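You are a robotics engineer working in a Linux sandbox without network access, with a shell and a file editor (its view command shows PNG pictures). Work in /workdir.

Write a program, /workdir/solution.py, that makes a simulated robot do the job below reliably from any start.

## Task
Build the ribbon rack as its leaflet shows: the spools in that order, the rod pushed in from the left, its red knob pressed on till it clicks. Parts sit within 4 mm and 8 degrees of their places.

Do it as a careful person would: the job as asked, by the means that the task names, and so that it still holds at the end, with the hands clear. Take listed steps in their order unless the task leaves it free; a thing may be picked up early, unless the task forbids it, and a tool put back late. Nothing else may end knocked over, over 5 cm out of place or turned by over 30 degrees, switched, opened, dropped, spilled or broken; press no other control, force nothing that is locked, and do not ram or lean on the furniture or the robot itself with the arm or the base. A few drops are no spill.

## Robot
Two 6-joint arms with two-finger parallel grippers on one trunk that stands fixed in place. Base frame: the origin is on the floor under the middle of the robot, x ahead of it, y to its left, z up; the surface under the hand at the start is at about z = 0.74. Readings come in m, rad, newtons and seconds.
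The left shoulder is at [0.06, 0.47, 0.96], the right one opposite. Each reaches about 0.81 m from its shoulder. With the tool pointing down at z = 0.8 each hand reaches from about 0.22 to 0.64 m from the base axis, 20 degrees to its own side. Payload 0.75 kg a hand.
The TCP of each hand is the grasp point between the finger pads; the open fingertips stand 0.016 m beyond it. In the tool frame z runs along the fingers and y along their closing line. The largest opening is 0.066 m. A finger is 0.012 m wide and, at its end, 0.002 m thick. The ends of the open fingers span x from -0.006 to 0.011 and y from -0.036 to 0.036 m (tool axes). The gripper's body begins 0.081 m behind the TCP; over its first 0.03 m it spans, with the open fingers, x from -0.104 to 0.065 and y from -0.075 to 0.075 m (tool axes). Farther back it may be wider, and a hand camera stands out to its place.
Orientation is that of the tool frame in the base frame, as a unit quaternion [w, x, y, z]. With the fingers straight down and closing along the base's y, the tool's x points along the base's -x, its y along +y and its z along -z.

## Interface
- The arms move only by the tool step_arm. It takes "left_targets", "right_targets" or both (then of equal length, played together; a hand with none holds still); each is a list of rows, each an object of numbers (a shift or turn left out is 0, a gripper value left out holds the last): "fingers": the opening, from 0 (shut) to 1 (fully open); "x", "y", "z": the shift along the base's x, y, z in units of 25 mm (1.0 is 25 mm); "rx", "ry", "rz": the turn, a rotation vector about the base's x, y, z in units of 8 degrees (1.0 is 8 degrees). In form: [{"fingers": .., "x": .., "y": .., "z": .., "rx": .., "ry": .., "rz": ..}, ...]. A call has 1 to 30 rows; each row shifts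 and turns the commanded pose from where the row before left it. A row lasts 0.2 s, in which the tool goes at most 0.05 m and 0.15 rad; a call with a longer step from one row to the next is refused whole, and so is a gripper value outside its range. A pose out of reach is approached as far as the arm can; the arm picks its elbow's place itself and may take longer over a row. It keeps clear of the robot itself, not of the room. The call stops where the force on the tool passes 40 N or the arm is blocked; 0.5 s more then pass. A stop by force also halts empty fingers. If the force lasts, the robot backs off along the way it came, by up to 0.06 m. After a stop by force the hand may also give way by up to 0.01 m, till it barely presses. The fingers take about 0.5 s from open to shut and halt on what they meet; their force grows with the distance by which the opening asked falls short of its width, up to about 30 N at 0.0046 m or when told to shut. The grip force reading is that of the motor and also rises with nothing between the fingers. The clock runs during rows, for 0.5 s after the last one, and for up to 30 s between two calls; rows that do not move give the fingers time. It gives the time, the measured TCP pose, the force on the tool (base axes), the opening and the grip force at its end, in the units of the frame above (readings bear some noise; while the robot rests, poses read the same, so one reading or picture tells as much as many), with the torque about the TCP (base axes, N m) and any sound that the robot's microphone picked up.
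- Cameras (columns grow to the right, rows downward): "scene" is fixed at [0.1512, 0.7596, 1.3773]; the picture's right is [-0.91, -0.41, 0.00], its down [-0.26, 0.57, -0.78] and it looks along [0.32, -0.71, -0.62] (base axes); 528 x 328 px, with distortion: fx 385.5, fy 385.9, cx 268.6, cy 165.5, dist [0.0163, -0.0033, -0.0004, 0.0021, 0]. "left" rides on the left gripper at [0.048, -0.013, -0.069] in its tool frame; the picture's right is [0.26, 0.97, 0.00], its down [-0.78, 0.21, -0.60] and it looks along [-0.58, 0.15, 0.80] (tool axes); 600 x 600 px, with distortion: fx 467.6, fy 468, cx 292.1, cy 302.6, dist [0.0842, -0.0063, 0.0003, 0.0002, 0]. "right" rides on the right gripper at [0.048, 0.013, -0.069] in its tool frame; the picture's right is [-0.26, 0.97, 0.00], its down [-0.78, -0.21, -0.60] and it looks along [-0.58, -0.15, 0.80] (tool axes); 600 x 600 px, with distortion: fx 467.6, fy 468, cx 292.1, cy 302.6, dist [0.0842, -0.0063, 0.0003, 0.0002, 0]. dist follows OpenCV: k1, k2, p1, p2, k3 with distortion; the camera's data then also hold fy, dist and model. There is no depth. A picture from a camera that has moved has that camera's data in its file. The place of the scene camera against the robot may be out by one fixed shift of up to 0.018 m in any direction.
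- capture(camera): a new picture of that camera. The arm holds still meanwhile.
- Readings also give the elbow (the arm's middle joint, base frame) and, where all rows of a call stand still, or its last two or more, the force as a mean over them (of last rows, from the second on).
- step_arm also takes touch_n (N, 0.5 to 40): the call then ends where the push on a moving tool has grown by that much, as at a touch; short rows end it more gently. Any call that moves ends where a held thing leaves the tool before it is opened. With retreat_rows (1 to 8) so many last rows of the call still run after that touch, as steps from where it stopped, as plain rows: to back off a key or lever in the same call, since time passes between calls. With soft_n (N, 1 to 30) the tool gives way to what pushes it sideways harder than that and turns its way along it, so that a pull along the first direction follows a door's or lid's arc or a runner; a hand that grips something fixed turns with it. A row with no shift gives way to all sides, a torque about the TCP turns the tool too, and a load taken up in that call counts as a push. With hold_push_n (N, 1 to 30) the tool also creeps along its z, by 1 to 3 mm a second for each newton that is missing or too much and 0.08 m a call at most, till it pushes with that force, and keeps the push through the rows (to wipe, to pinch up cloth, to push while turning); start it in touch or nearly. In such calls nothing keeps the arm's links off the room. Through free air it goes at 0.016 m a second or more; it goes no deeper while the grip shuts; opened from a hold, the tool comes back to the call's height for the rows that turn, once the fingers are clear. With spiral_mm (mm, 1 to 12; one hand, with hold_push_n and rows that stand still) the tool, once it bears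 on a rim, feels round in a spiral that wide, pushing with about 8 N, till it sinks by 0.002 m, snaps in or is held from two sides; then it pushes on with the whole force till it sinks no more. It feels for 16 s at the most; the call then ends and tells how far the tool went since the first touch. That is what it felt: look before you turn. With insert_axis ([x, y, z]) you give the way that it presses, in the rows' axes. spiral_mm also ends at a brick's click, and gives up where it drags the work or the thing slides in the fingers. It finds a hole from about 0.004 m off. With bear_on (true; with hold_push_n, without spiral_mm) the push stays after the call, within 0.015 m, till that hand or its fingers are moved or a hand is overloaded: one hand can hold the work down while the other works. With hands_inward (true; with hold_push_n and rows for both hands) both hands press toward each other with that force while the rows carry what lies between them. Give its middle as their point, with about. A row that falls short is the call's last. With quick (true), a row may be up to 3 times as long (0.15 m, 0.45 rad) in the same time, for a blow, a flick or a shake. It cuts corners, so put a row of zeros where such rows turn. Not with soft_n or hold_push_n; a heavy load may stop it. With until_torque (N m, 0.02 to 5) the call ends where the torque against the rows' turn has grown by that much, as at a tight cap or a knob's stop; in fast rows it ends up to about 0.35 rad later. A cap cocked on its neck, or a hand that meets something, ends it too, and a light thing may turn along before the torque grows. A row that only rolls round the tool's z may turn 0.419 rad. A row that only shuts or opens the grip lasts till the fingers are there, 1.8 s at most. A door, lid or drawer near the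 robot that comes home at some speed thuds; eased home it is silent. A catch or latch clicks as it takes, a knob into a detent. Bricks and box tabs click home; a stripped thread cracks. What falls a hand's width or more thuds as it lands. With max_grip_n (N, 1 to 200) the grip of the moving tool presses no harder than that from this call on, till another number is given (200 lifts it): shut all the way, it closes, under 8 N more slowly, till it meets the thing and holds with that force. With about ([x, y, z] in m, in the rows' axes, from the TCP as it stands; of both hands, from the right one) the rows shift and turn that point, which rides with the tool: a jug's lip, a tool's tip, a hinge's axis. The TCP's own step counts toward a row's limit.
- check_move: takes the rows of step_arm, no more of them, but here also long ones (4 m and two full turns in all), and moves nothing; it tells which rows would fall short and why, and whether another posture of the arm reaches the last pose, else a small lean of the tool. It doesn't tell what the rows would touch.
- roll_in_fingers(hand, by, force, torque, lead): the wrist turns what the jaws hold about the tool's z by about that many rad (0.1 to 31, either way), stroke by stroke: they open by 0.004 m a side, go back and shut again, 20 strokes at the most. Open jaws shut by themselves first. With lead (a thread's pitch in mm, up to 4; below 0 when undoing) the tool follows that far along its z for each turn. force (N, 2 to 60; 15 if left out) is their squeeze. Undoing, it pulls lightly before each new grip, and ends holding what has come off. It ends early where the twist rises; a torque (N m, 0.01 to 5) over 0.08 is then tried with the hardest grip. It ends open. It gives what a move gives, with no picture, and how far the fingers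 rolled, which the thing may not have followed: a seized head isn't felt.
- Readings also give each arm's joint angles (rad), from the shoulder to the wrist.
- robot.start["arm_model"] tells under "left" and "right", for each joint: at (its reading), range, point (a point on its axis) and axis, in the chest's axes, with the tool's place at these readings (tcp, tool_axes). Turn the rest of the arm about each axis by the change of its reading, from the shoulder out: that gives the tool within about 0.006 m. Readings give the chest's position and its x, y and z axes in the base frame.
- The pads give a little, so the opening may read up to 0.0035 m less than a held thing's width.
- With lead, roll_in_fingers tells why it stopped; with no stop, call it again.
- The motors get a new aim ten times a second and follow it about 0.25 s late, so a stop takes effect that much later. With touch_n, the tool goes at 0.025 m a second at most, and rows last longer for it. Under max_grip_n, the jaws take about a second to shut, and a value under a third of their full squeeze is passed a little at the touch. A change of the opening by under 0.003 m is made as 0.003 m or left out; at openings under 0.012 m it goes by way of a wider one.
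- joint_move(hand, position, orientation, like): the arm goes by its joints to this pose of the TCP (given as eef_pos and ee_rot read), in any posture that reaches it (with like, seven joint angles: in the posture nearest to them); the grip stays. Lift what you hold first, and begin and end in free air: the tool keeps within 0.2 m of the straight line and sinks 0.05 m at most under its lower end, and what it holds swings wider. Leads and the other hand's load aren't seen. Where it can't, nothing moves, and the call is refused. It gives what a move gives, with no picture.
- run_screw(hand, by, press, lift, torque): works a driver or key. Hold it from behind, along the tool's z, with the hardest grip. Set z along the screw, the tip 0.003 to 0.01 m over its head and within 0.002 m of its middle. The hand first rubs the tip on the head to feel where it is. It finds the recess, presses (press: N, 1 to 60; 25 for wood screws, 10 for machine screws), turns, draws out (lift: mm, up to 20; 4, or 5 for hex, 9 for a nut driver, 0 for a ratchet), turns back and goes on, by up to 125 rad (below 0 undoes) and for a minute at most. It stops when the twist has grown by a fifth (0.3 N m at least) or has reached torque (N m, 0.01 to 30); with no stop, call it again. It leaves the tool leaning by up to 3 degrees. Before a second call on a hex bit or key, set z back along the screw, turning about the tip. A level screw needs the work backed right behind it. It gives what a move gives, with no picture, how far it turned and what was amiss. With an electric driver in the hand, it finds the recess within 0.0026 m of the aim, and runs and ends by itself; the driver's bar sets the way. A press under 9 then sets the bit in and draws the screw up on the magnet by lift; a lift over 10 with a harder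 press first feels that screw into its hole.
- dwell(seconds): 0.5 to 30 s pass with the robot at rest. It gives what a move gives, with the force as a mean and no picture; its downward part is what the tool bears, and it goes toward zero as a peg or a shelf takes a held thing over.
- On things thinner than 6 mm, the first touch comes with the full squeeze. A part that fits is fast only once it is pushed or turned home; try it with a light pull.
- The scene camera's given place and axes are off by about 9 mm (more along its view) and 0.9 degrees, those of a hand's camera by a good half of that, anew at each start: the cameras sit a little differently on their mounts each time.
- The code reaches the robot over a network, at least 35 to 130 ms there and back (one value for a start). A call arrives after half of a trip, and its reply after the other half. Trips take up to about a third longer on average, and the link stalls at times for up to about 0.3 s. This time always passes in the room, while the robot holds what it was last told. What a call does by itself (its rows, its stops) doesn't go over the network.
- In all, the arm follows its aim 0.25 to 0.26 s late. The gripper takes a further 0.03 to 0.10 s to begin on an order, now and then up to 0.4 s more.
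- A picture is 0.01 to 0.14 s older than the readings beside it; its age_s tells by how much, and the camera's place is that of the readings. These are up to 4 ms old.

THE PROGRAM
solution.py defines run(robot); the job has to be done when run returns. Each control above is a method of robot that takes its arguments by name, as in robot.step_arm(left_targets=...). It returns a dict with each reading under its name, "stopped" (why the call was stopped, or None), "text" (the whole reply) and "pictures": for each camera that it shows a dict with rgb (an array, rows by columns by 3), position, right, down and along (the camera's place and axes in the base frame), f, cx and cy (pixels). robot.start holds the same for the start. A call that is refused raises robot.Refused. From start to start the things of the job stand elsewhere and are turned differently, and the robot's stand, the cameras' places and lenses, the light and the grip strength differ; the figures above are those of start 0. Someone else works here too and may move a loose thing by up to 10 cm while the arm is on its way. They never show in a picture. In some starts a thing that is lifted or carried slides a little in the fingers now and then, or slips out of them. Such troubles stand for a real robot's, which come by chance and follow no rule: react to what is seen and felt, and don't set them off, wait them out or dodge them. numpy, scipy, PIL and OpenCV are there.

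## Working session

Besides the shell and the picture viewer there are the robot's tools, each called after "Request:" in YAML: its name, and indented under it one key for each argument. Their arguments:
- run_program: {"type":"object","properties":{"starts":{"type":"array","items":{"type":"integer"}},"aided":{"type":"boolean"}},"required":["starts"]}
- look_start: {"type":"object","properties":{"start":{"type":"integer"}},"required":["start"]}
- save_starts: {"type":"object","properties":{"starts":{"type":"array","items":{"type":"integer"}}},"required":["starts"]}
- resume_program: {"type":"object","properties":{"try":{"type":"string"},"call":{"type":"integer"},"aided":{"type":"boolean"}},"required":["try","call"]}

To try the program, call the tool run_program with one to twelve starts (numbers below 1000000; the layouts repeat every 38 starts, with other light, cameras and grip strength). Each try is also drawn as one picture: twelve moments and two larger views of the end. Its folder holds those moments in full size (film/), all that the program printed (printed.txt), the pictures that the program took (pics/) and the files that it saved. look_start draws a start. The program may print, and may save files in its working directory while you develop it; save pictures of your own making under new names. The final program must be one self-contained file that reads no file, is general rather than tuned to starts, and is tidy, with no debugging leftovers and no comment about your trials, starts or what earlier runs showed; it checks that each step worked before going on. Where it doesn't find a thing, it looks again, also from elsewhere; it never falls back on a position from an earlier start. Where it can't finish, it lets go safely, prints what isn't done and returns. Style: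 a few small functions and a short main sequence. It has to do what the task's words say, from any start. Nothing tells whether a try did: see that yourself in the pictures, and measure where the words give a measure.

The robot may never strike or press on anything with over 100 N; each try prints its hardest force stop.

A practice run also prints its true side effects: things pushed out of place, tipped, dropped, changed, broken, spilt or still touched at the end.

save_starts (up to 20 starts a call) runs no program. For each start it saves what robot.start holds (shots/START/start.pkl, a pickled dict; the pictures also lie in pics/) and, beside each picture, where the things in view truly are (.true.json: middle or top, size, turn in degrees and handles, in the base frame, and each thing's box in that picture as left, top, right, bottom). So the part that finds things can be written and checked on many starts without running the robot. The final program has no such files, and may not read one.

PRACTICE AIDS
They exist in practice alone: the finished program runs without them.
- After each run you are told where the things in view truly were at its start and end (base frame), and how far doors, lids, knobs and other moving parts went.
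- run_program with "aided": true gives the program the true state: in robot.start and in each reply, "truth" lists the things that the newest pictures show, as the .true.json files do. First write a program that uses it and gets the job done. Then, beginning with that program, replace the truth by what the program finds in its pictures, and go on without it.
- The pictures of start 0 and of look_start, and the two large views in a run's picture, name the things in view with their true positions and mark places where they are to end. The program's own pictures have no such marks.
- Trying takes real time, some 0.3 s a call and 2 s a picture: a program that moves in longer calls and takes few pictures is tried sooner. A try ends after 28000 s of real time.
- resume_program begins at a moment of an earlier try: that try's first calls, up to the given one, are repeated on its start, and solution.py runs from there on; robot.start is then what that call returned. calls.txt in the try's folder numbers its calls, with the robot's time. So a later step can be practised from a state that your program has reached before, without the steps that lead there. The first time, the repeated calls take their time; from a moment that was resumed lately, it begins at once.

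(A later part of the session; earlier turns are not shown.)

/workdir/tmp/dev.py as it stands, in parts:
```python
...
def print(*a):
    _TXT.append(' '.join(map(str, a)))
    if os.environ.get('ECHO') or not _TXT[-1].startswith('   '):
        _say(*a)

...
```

```bash
cd /workdir && sed -n 285,312p solution.py; ls shots | wc -l; ls shots | tr '\n' ' '; echo; d=$(ls -d shots/* | head -1); ls $d $d/pics; cat $d/pics/*scene*.true.json | head -c 3500
```

```text
KNOB = Kind(Shape([octagon(10)], gap=1), [lying(11), lying(10, 'x', 90), lying(10, 'x', -90)], (0, 1, 0),
            grips('x', 22, angles=range(15, 51, 5), sides=[180]) + leaning_grips(22, [(0, 0, 2)])
            + grips('x', 22, final=False),
            entry=(0, -10, 0), tilt=25, fitters=['right'])

# The leaflet's steps: name, kind, colour and place in the base's frame.
STEPS = [('left end plate', PLATE, 'white', shift(12, 85, 51)),
         ('right end plate', PLATE, 'white', shift(12, -85, 51)),
         ('measuring bar', BAR, 'brown', shift(-40, 0, 36.2)),
         ('pink spool', SPOOL, 'pink', shift(12, 54, 51)),
         ('yellow spool', SPOOL, 'yellow', shift(12, 18, 51)),
         ('teal spool', SPOOL, 'teal', shift(12, -18, 51)),
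         ('purple spool', SPOOL, 'purple', shift(12, -54, 51)),
         ('rod', ROD, 'brown', shift(12, 99, 51)),
         ('knob', KNOB, 'red', shift(12, -102, 51))]

# A tint is log(red / green), log(green / blue) and log brightness. The table top's, under neutral light:
TABLE_TINT = (0.15, 0.3, 5.0)
# Mean and spread of each colour's tint, relative to the table top's.
COLOURS = {'table': (0, 0, -0.1, 0.04, 0.05, 0.35), 'wood': (0.11, 0.11, -0.3, 0.04, 0.07, 0.3),
           'brown': (0.17, 0.02, -0.7, 0.07, 0.1, 0.25), 'white': (-0.09, -0.18, 0, 0.04, 0.06, 0.4),
           'black': (-0.08, -0.2, -1.1, 0.08, 0.08, 0.25), 'blue': (-0.28, -0.3, -0.15, 0.07, 0.07, 0.4),
           'teal': (-0.8, -0.23, -0.5, 0.2, 0.08, 0.4), 'purple': (0.2, -0.72, -0.5, 0.1, 0.16, 0.4),
           'pink': (0.34, -0.36, -0.15, 0.1, 0.09, 0.35), 'yellow': (0.07, 0.75, -0.3, 0.07, 0.25, 0.4),
           'red': (0.78, -0.17, -0.65, 0.18, 0.1, 0.35)}


# ---------------------------------------------------------------- pictures
50
0 1 10 11 12 13 14 15 16 17 18 19 2 20 21 22 23 24 25 26 27 28 29 3 30 31 32 33 34 35 36 37 4 5 6 7 8 9 900001 900002 900003 900004 900005 900006 900007 900008 900009 900010 900011 900012 
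shots/0:
pics
start.pkl

shots/0/pics:
000_left.json
000_left.png
000_left.true.json
000_right.json
000_right.png
000_right.true.json
000_scene.json
000_scene.png
000_scene.true.json
{"time_s": 0.0, "things": [{"name": "end plate", "centre": [0.315, -0.157, 0.779], "size": [0.01, 0.093, 0.07], "yaw": -60.0, "tilt": 0, "foot_top_z": [0.744, 0.814], "box": [332, 118, 366, 138]}, {"name": "end plate", "centre": [0.339, -0.198, 0.779], "size": [0.01, 0.093, 0.07], "yaw": -60.0, "tilt": 0, "foot_top_z": [0.744, 0.814], "box": [328, 110, 361, 129]}, {"name": "measuring bar", "centre": [0.37, 0.05, 0.749], "size": [0.2, 0.01, 0.018], "yaw": 111.0, "tilt": 0, "foot_top_z": [0.74, 0.758], "box": [302, 151, 309, 208]}, {"name": "ribbon spool", "centre": [0.448, -0.168, 0.771], "size": [0.053, 0.053, 0.02], "yaw": 177.0, "tilt": 90, "foot_top_z": [0.744, 0.797], "box": [297, 111, 316, 129]}, {"name": "ribbon spool", "centre": [0.452, -0.096, 0.771], "size": [0.053, 0.053, 0.02], "yaw": 177.0, "tilt": 90, "foot_top_z": [0.744, 0.797], "box": [285, 123, 306, 142]}, {"name": "ribbon spool", "centre": [0.446, -0.204, 0.771], "size": [0.053, 0.053, 0.02], "yaw": 177.0, "tilt": 90, "foot_top_z": [0.744, 0.797], "box": [302, 106, 320, 123]}, {"name": "ribbon spool", "centre": [0.45, -0.132, 0.771], "size": [0.053, 0.053, 0.02], "yaw": 177.0, "tilt": 90, "foot_top_z": [0.744, 0.797], "box": [291, 117, 311, 135]}, {"name": "ribbon rod", "centre": [0.302, 0.311, 0.748], "size": [0.022, 0.022, 0.21], "yaw": 82.0, "tilt": 92, "foot_top_z": [0.733, 0.763], "box": [259, 231, 319, 308]}, {"name": "rod knob", "centre": [0.452, 0.24, 0.751], "size": [0.022, 0.022, 0.02], "yaw": 175.0, "tilt": 90, "foot_top_z": [0.74, 0.762], "box": [236, 211, 247, 224]}, {"name": "slotted holder", "centre": [0.343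, -0.168, 0.75], "size": [0.09, 0.08, 0.02], "yaw": -60.0, "tilt": 0, "foot_top_z": [0.74, 0.76], "box": [322, 124, 358, 147]}, {"name": "card reel holder", "centre": [0.449, -0.15, 0.751], "size": [0.14, 0.05, 0.022], "yaw": -93.0, "tilt": 0, "foot_top_z": [0.74, 0.762], "box": [285, 119, 320, 147]}, {"name": "ribbon rack base", "centre": [0.493, 0.095, 0.762], "size": [0.216, 0.116, 0.044], "yaw": -90.0, "tilt": 0, "foot_top_z": [0.74, 0.784], "box": [212, 145, 289, 211]}]}
```

View /workdir/start0/pics/000_scene.png

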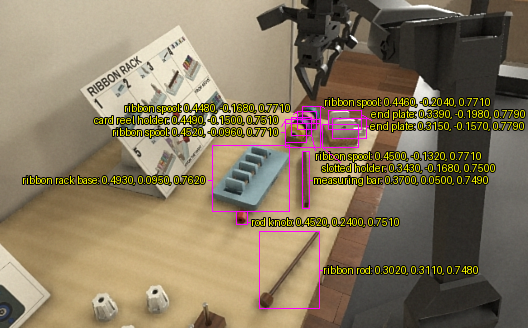

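```bash
cd /workdir && ls tmp | grep -iE "leaf|order" ; ls | head -40; python3 - <<'E'
import cv2,numpy as np
t=[]
for s in range(38):
    im=cv2.imread(f'shots/{s}/pics/000_scene.png')
    c=cv2.resize(im[10:210,50:270],None,fx=1.25,fy=1.25,interpolation=cv2.INTER_CUBIC)
    cv2.putText(c,str(s),(3,18),0,0.6,(0,0,255),2); t.append(c)
while len(t)%7: t.append(np.zeros_like(t[0]))
cv2.imwrite('tmp/leaflets_all.png',np.vstack([np.hstack(t[i:i+7]) for i in range(0,len(t),7)]))
E
```

```text
__pycache__
fin.sh
mk.sh
pics
runs
shots
solution.py
src
start0
tmp
```

View /workdir/tmp/leaflets_all.png

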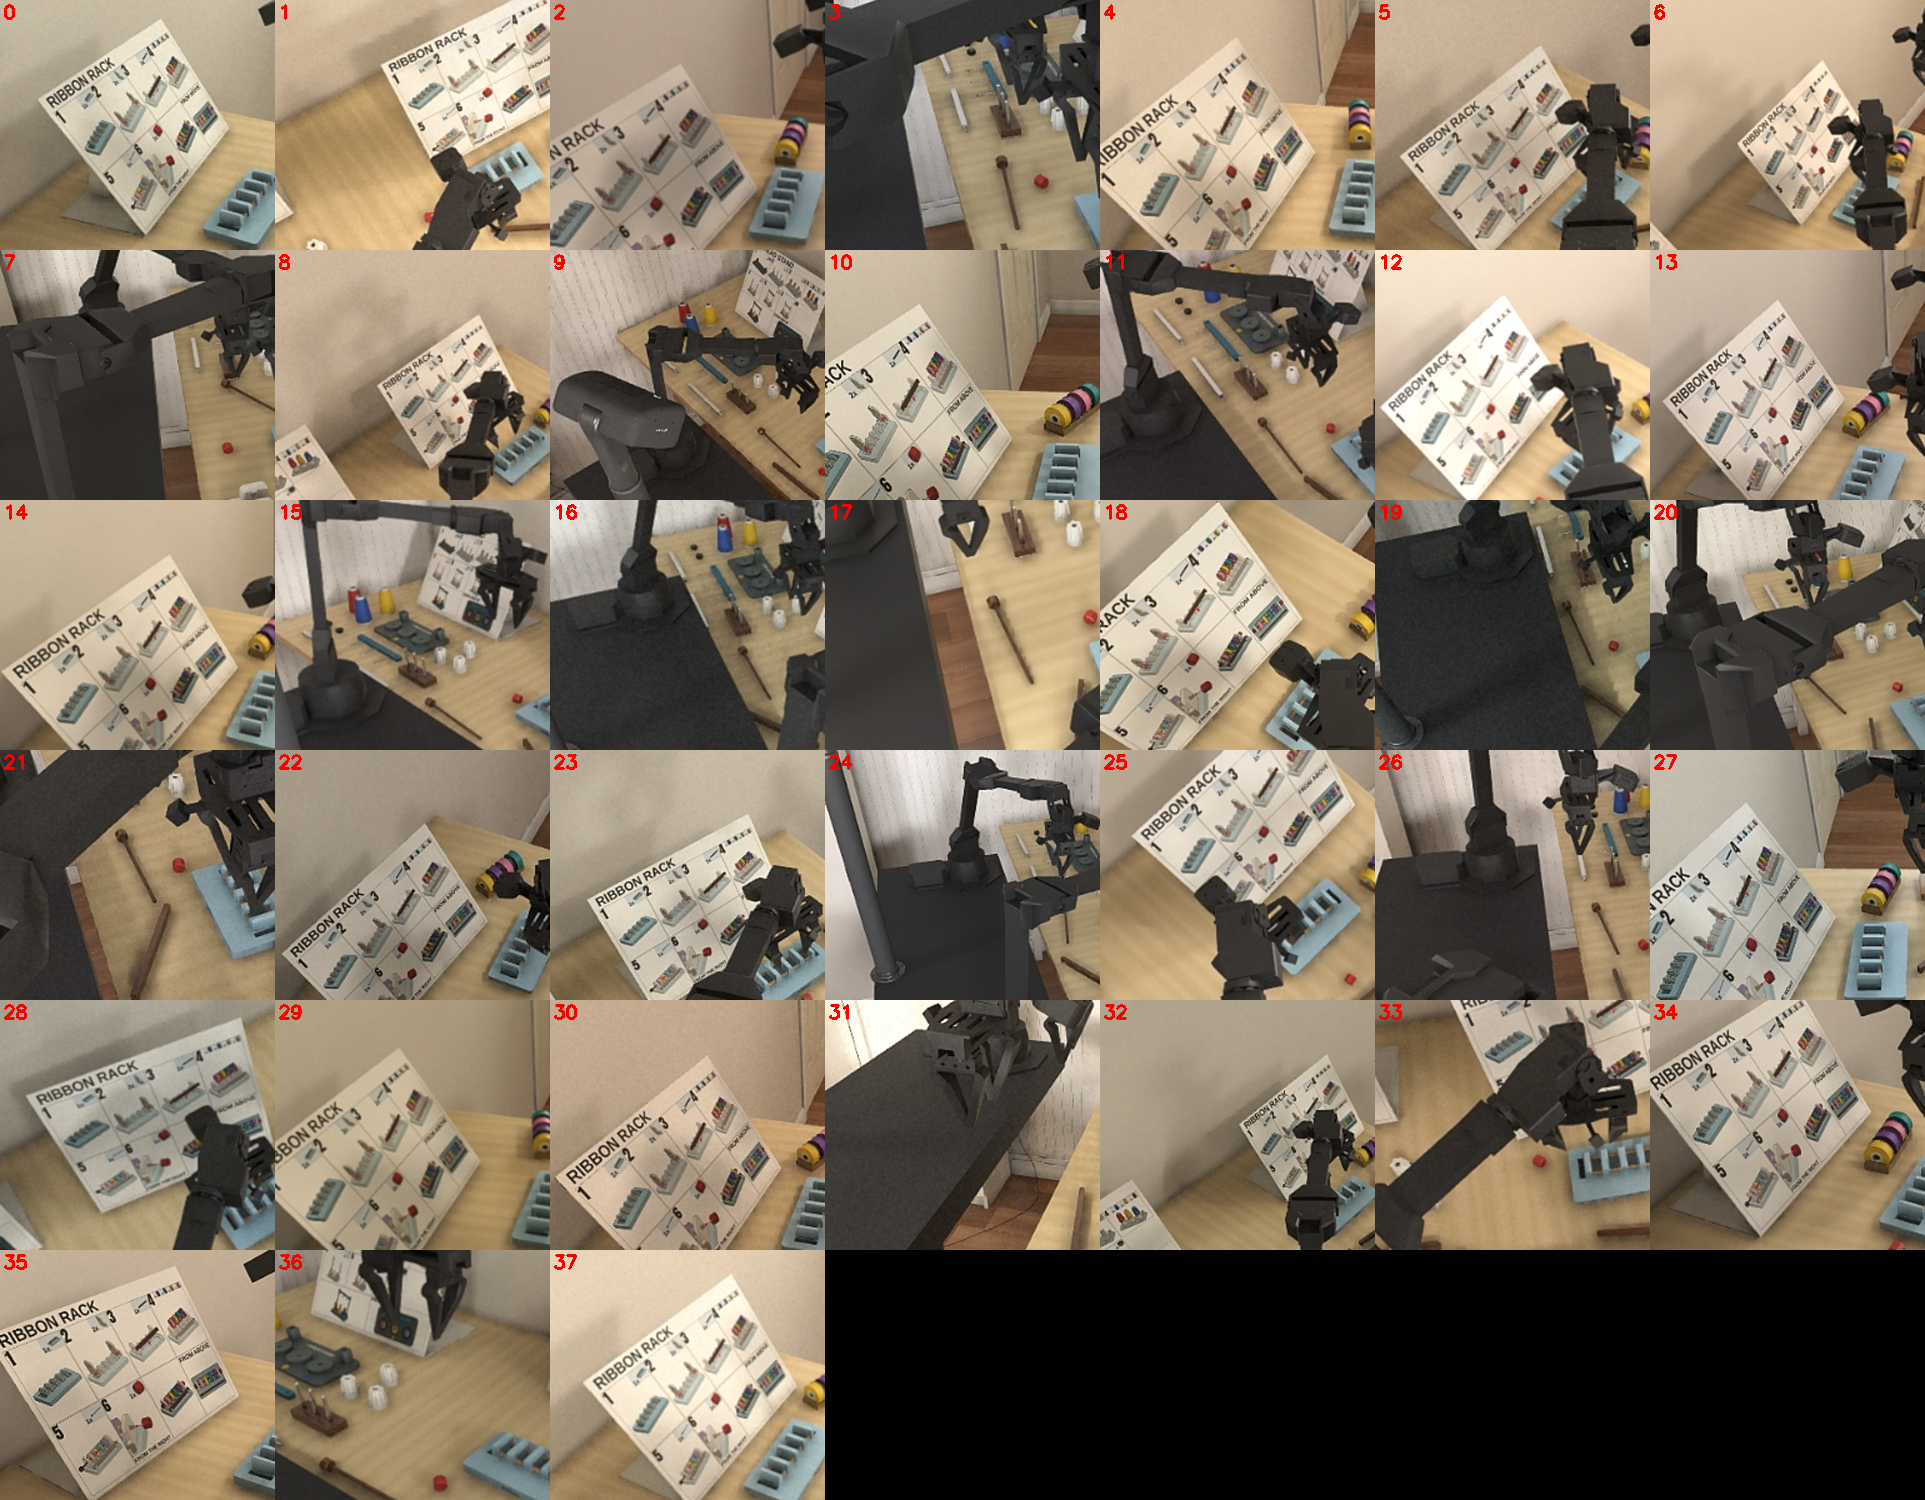

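```bash
cd /workdir && python3 - <<'E'
import cv2,numpy as np
def load(s): return cv2.resize(cv2.imread(f'shots/{s}/pics/000_scene.png'),None,fx=3,fy=3,interpolation=cv2.INTER_CUBIC)
ref=load(0)
# leaflet corners in start 0 (from montage coords /1.25 + offset)
c=np.float32([[38,97],[163,19],[229,128],[112,235]])/1.25+[50,10]
W,H=800,560
M=cv2.getPerspectiveTransform(np.float32(c*3),np.float32([[0,0],[W,0],[W,H],[0,H]]))
flat=cv2.warpPerspective(ref,M,(W,H))
sift=cv2.SIFT_create(contrastThreshold=0.02)
mask=np.zeros(ref.shape[:2],np.uint8);cv2.fillConvexPoly(mask,np.int32(c*3),255)
k0,d0=sift.detectAndCompute(ref,mask)
refs=[(cv2.perspectiveTransform(np.float32([k.pt for k in k0])[None],M)[0],d0)]
k1,d1=sift.detectAndCompute(flat,None); refs.append((np.float32([k.pt for k in k1]),d1))
out={}
for rnd in range(2):
  for s in range(38):
    if s in out: continue
    im=load(s);k,d=sift.detectAndCompute(im,None);P=np.float32([q.pt for q in k])
    best=(0,None)
    for R,D in refs:
        m=[a for a,b in cv2.BFMatcher().knnMatch(D,d,k=2) if a.distance<0.8*b.distance]
        if len(m)<12: continue
        Hh,inl=cv2.findHomography(P[[a.trainIdx for a in m]],R[[a.queryIdx for a in m]],cv2.RANSAC,6)
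        if Hh is not None and inl.sum()>best[0]: best=(inl.sum(),Hh)
    if best[0]>=18:
        out[s]=cv2.warpPerspective(im,best[1],(W,H))
        if s in(35,28,1,10,25):
            Q=cv2.perspectiveTransform(P[None],best[1])[0];ok=(Q[:,0]>0)&(Q[:,0]<W)&(Q[:,1]>0)&(Q[:,1]<H);refs.append((Q[ok],d[ok]))
t=[]
for s in sorted(out):
    x=out[s][40:520,590:800].copy();cv2.putText(x,str(s),(3,20),0,0.7,(0,0,255),2);t.append(x)
print(len(t),sorted(set(range(38))-set(out)))
while len(t)%9:t.append(np.zeros_like(t[0]))
cv2.imwrite('tmp/leaflets_flat.png',np.vstack([np.hstack(t[i:i+9]) for i in range(0,len(t),9)]))
E
```

```text
38 []
```

View /workdir/tmp/leaflets_flat.png

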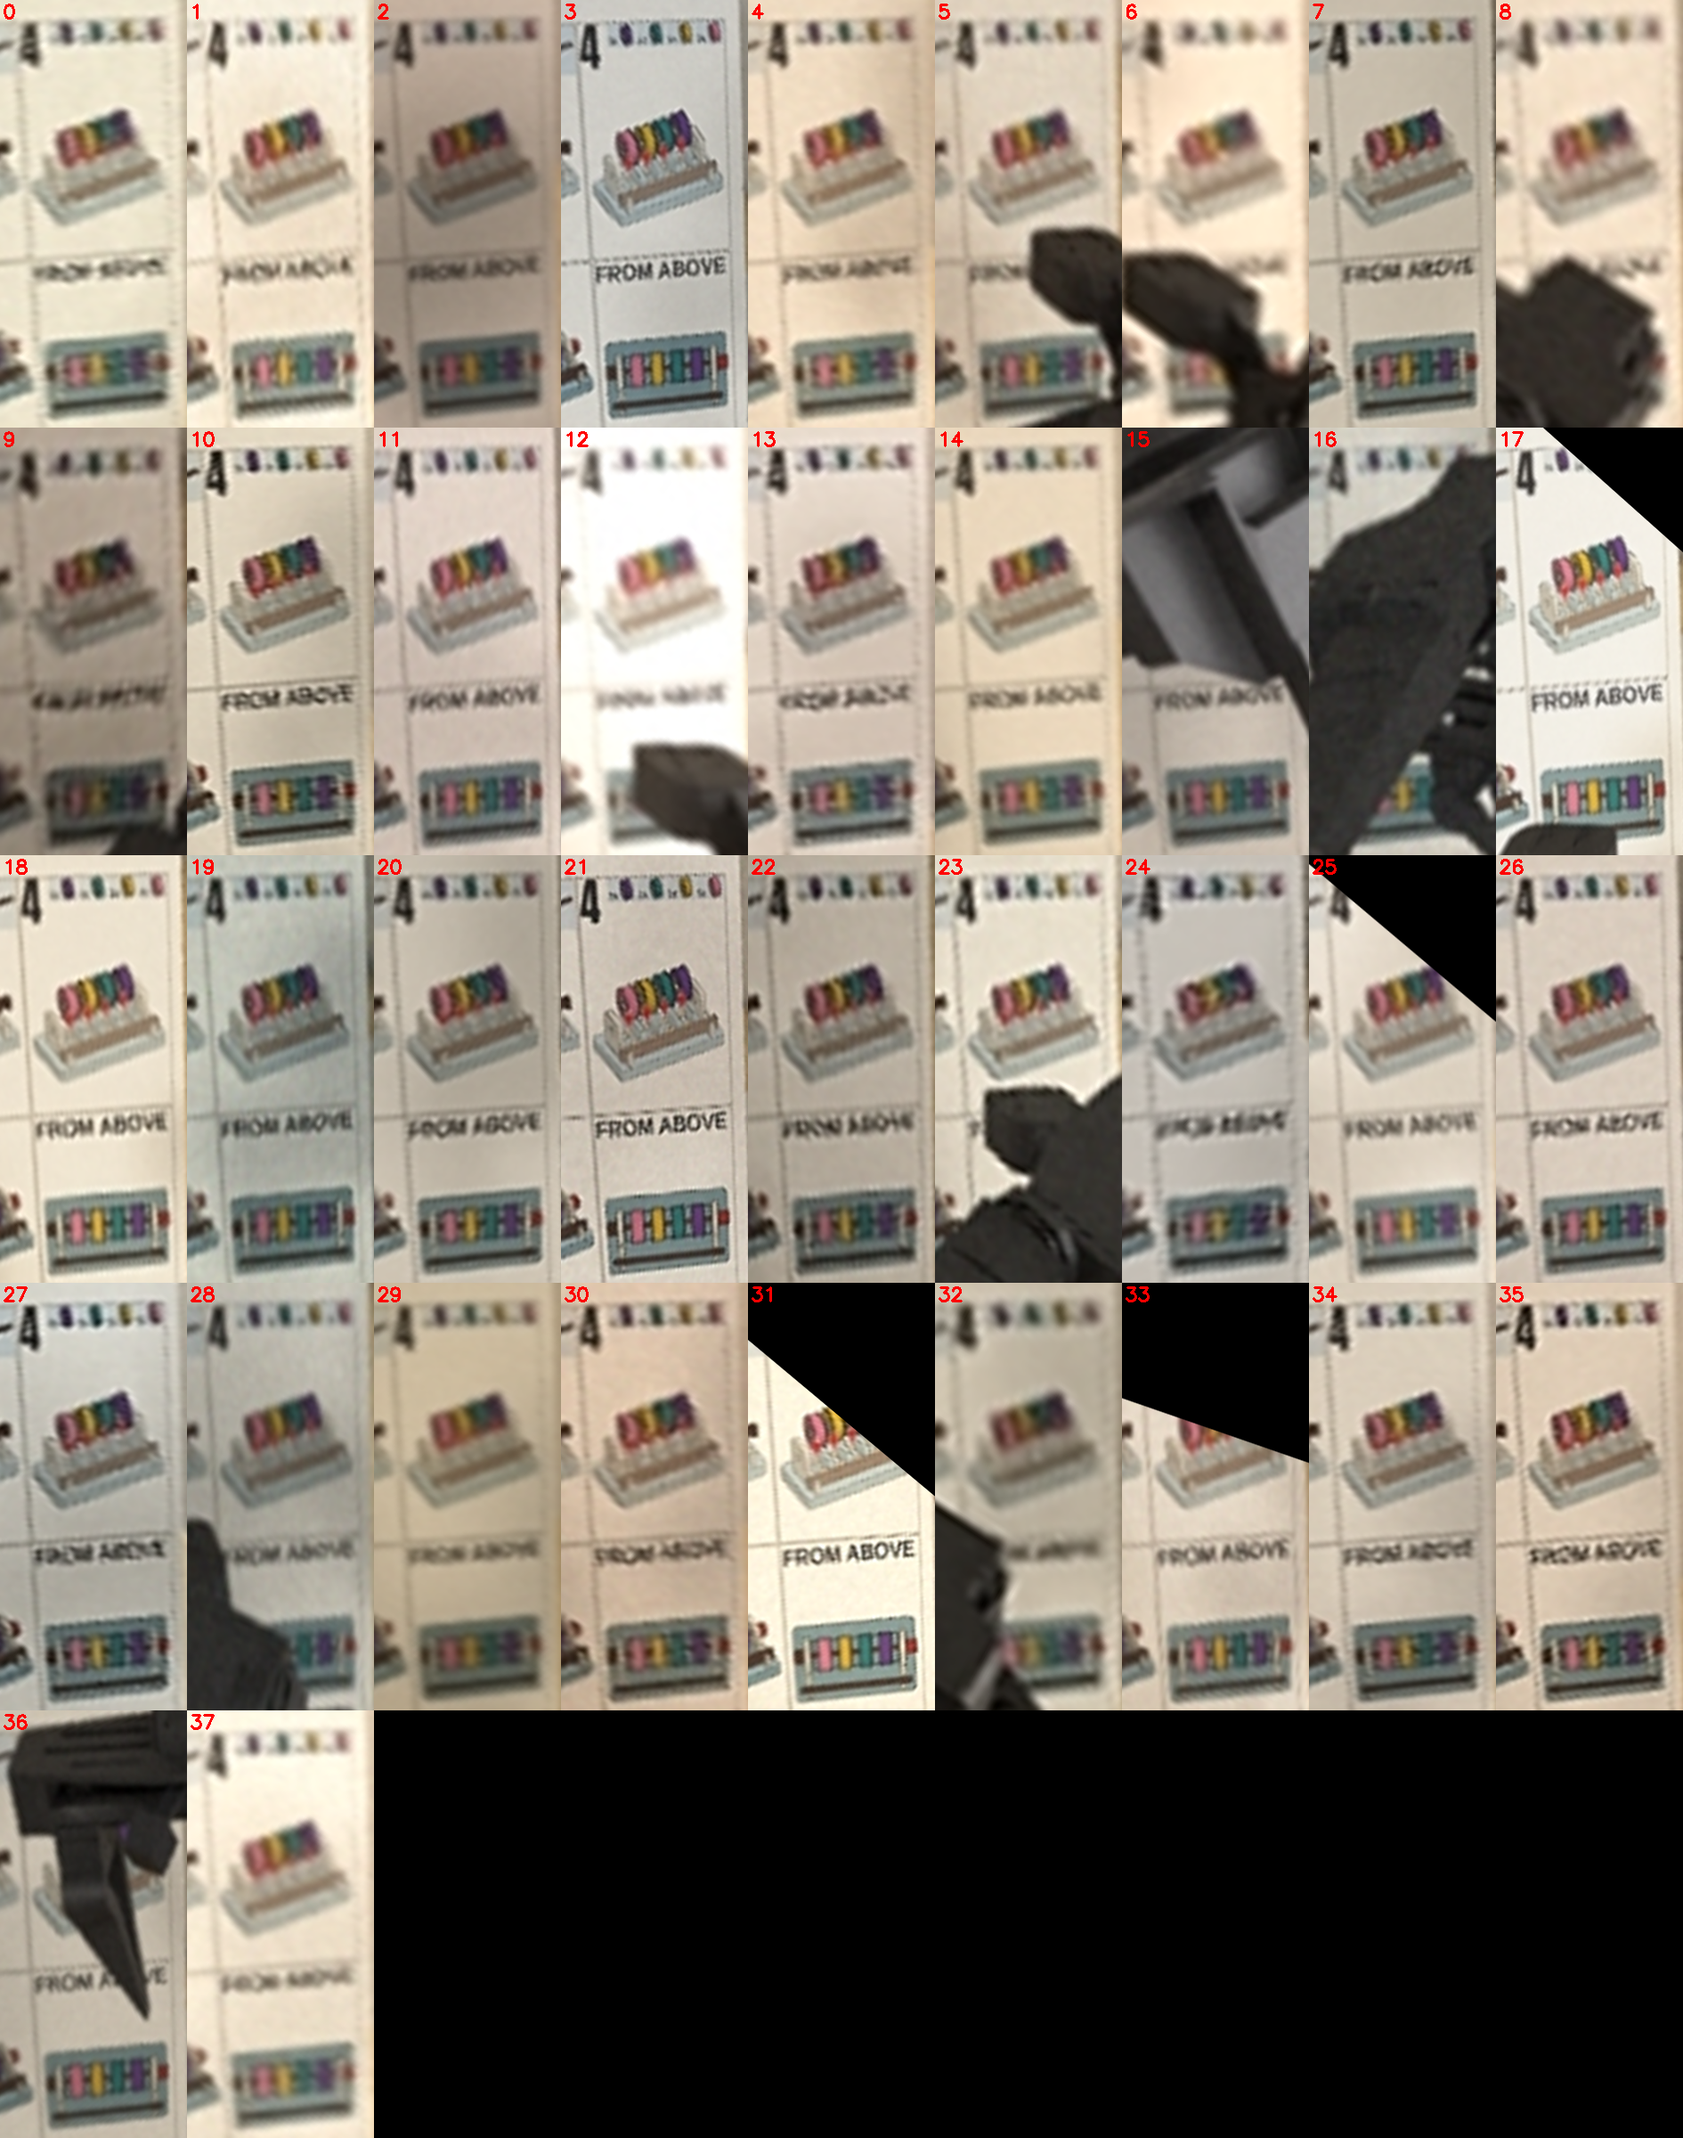

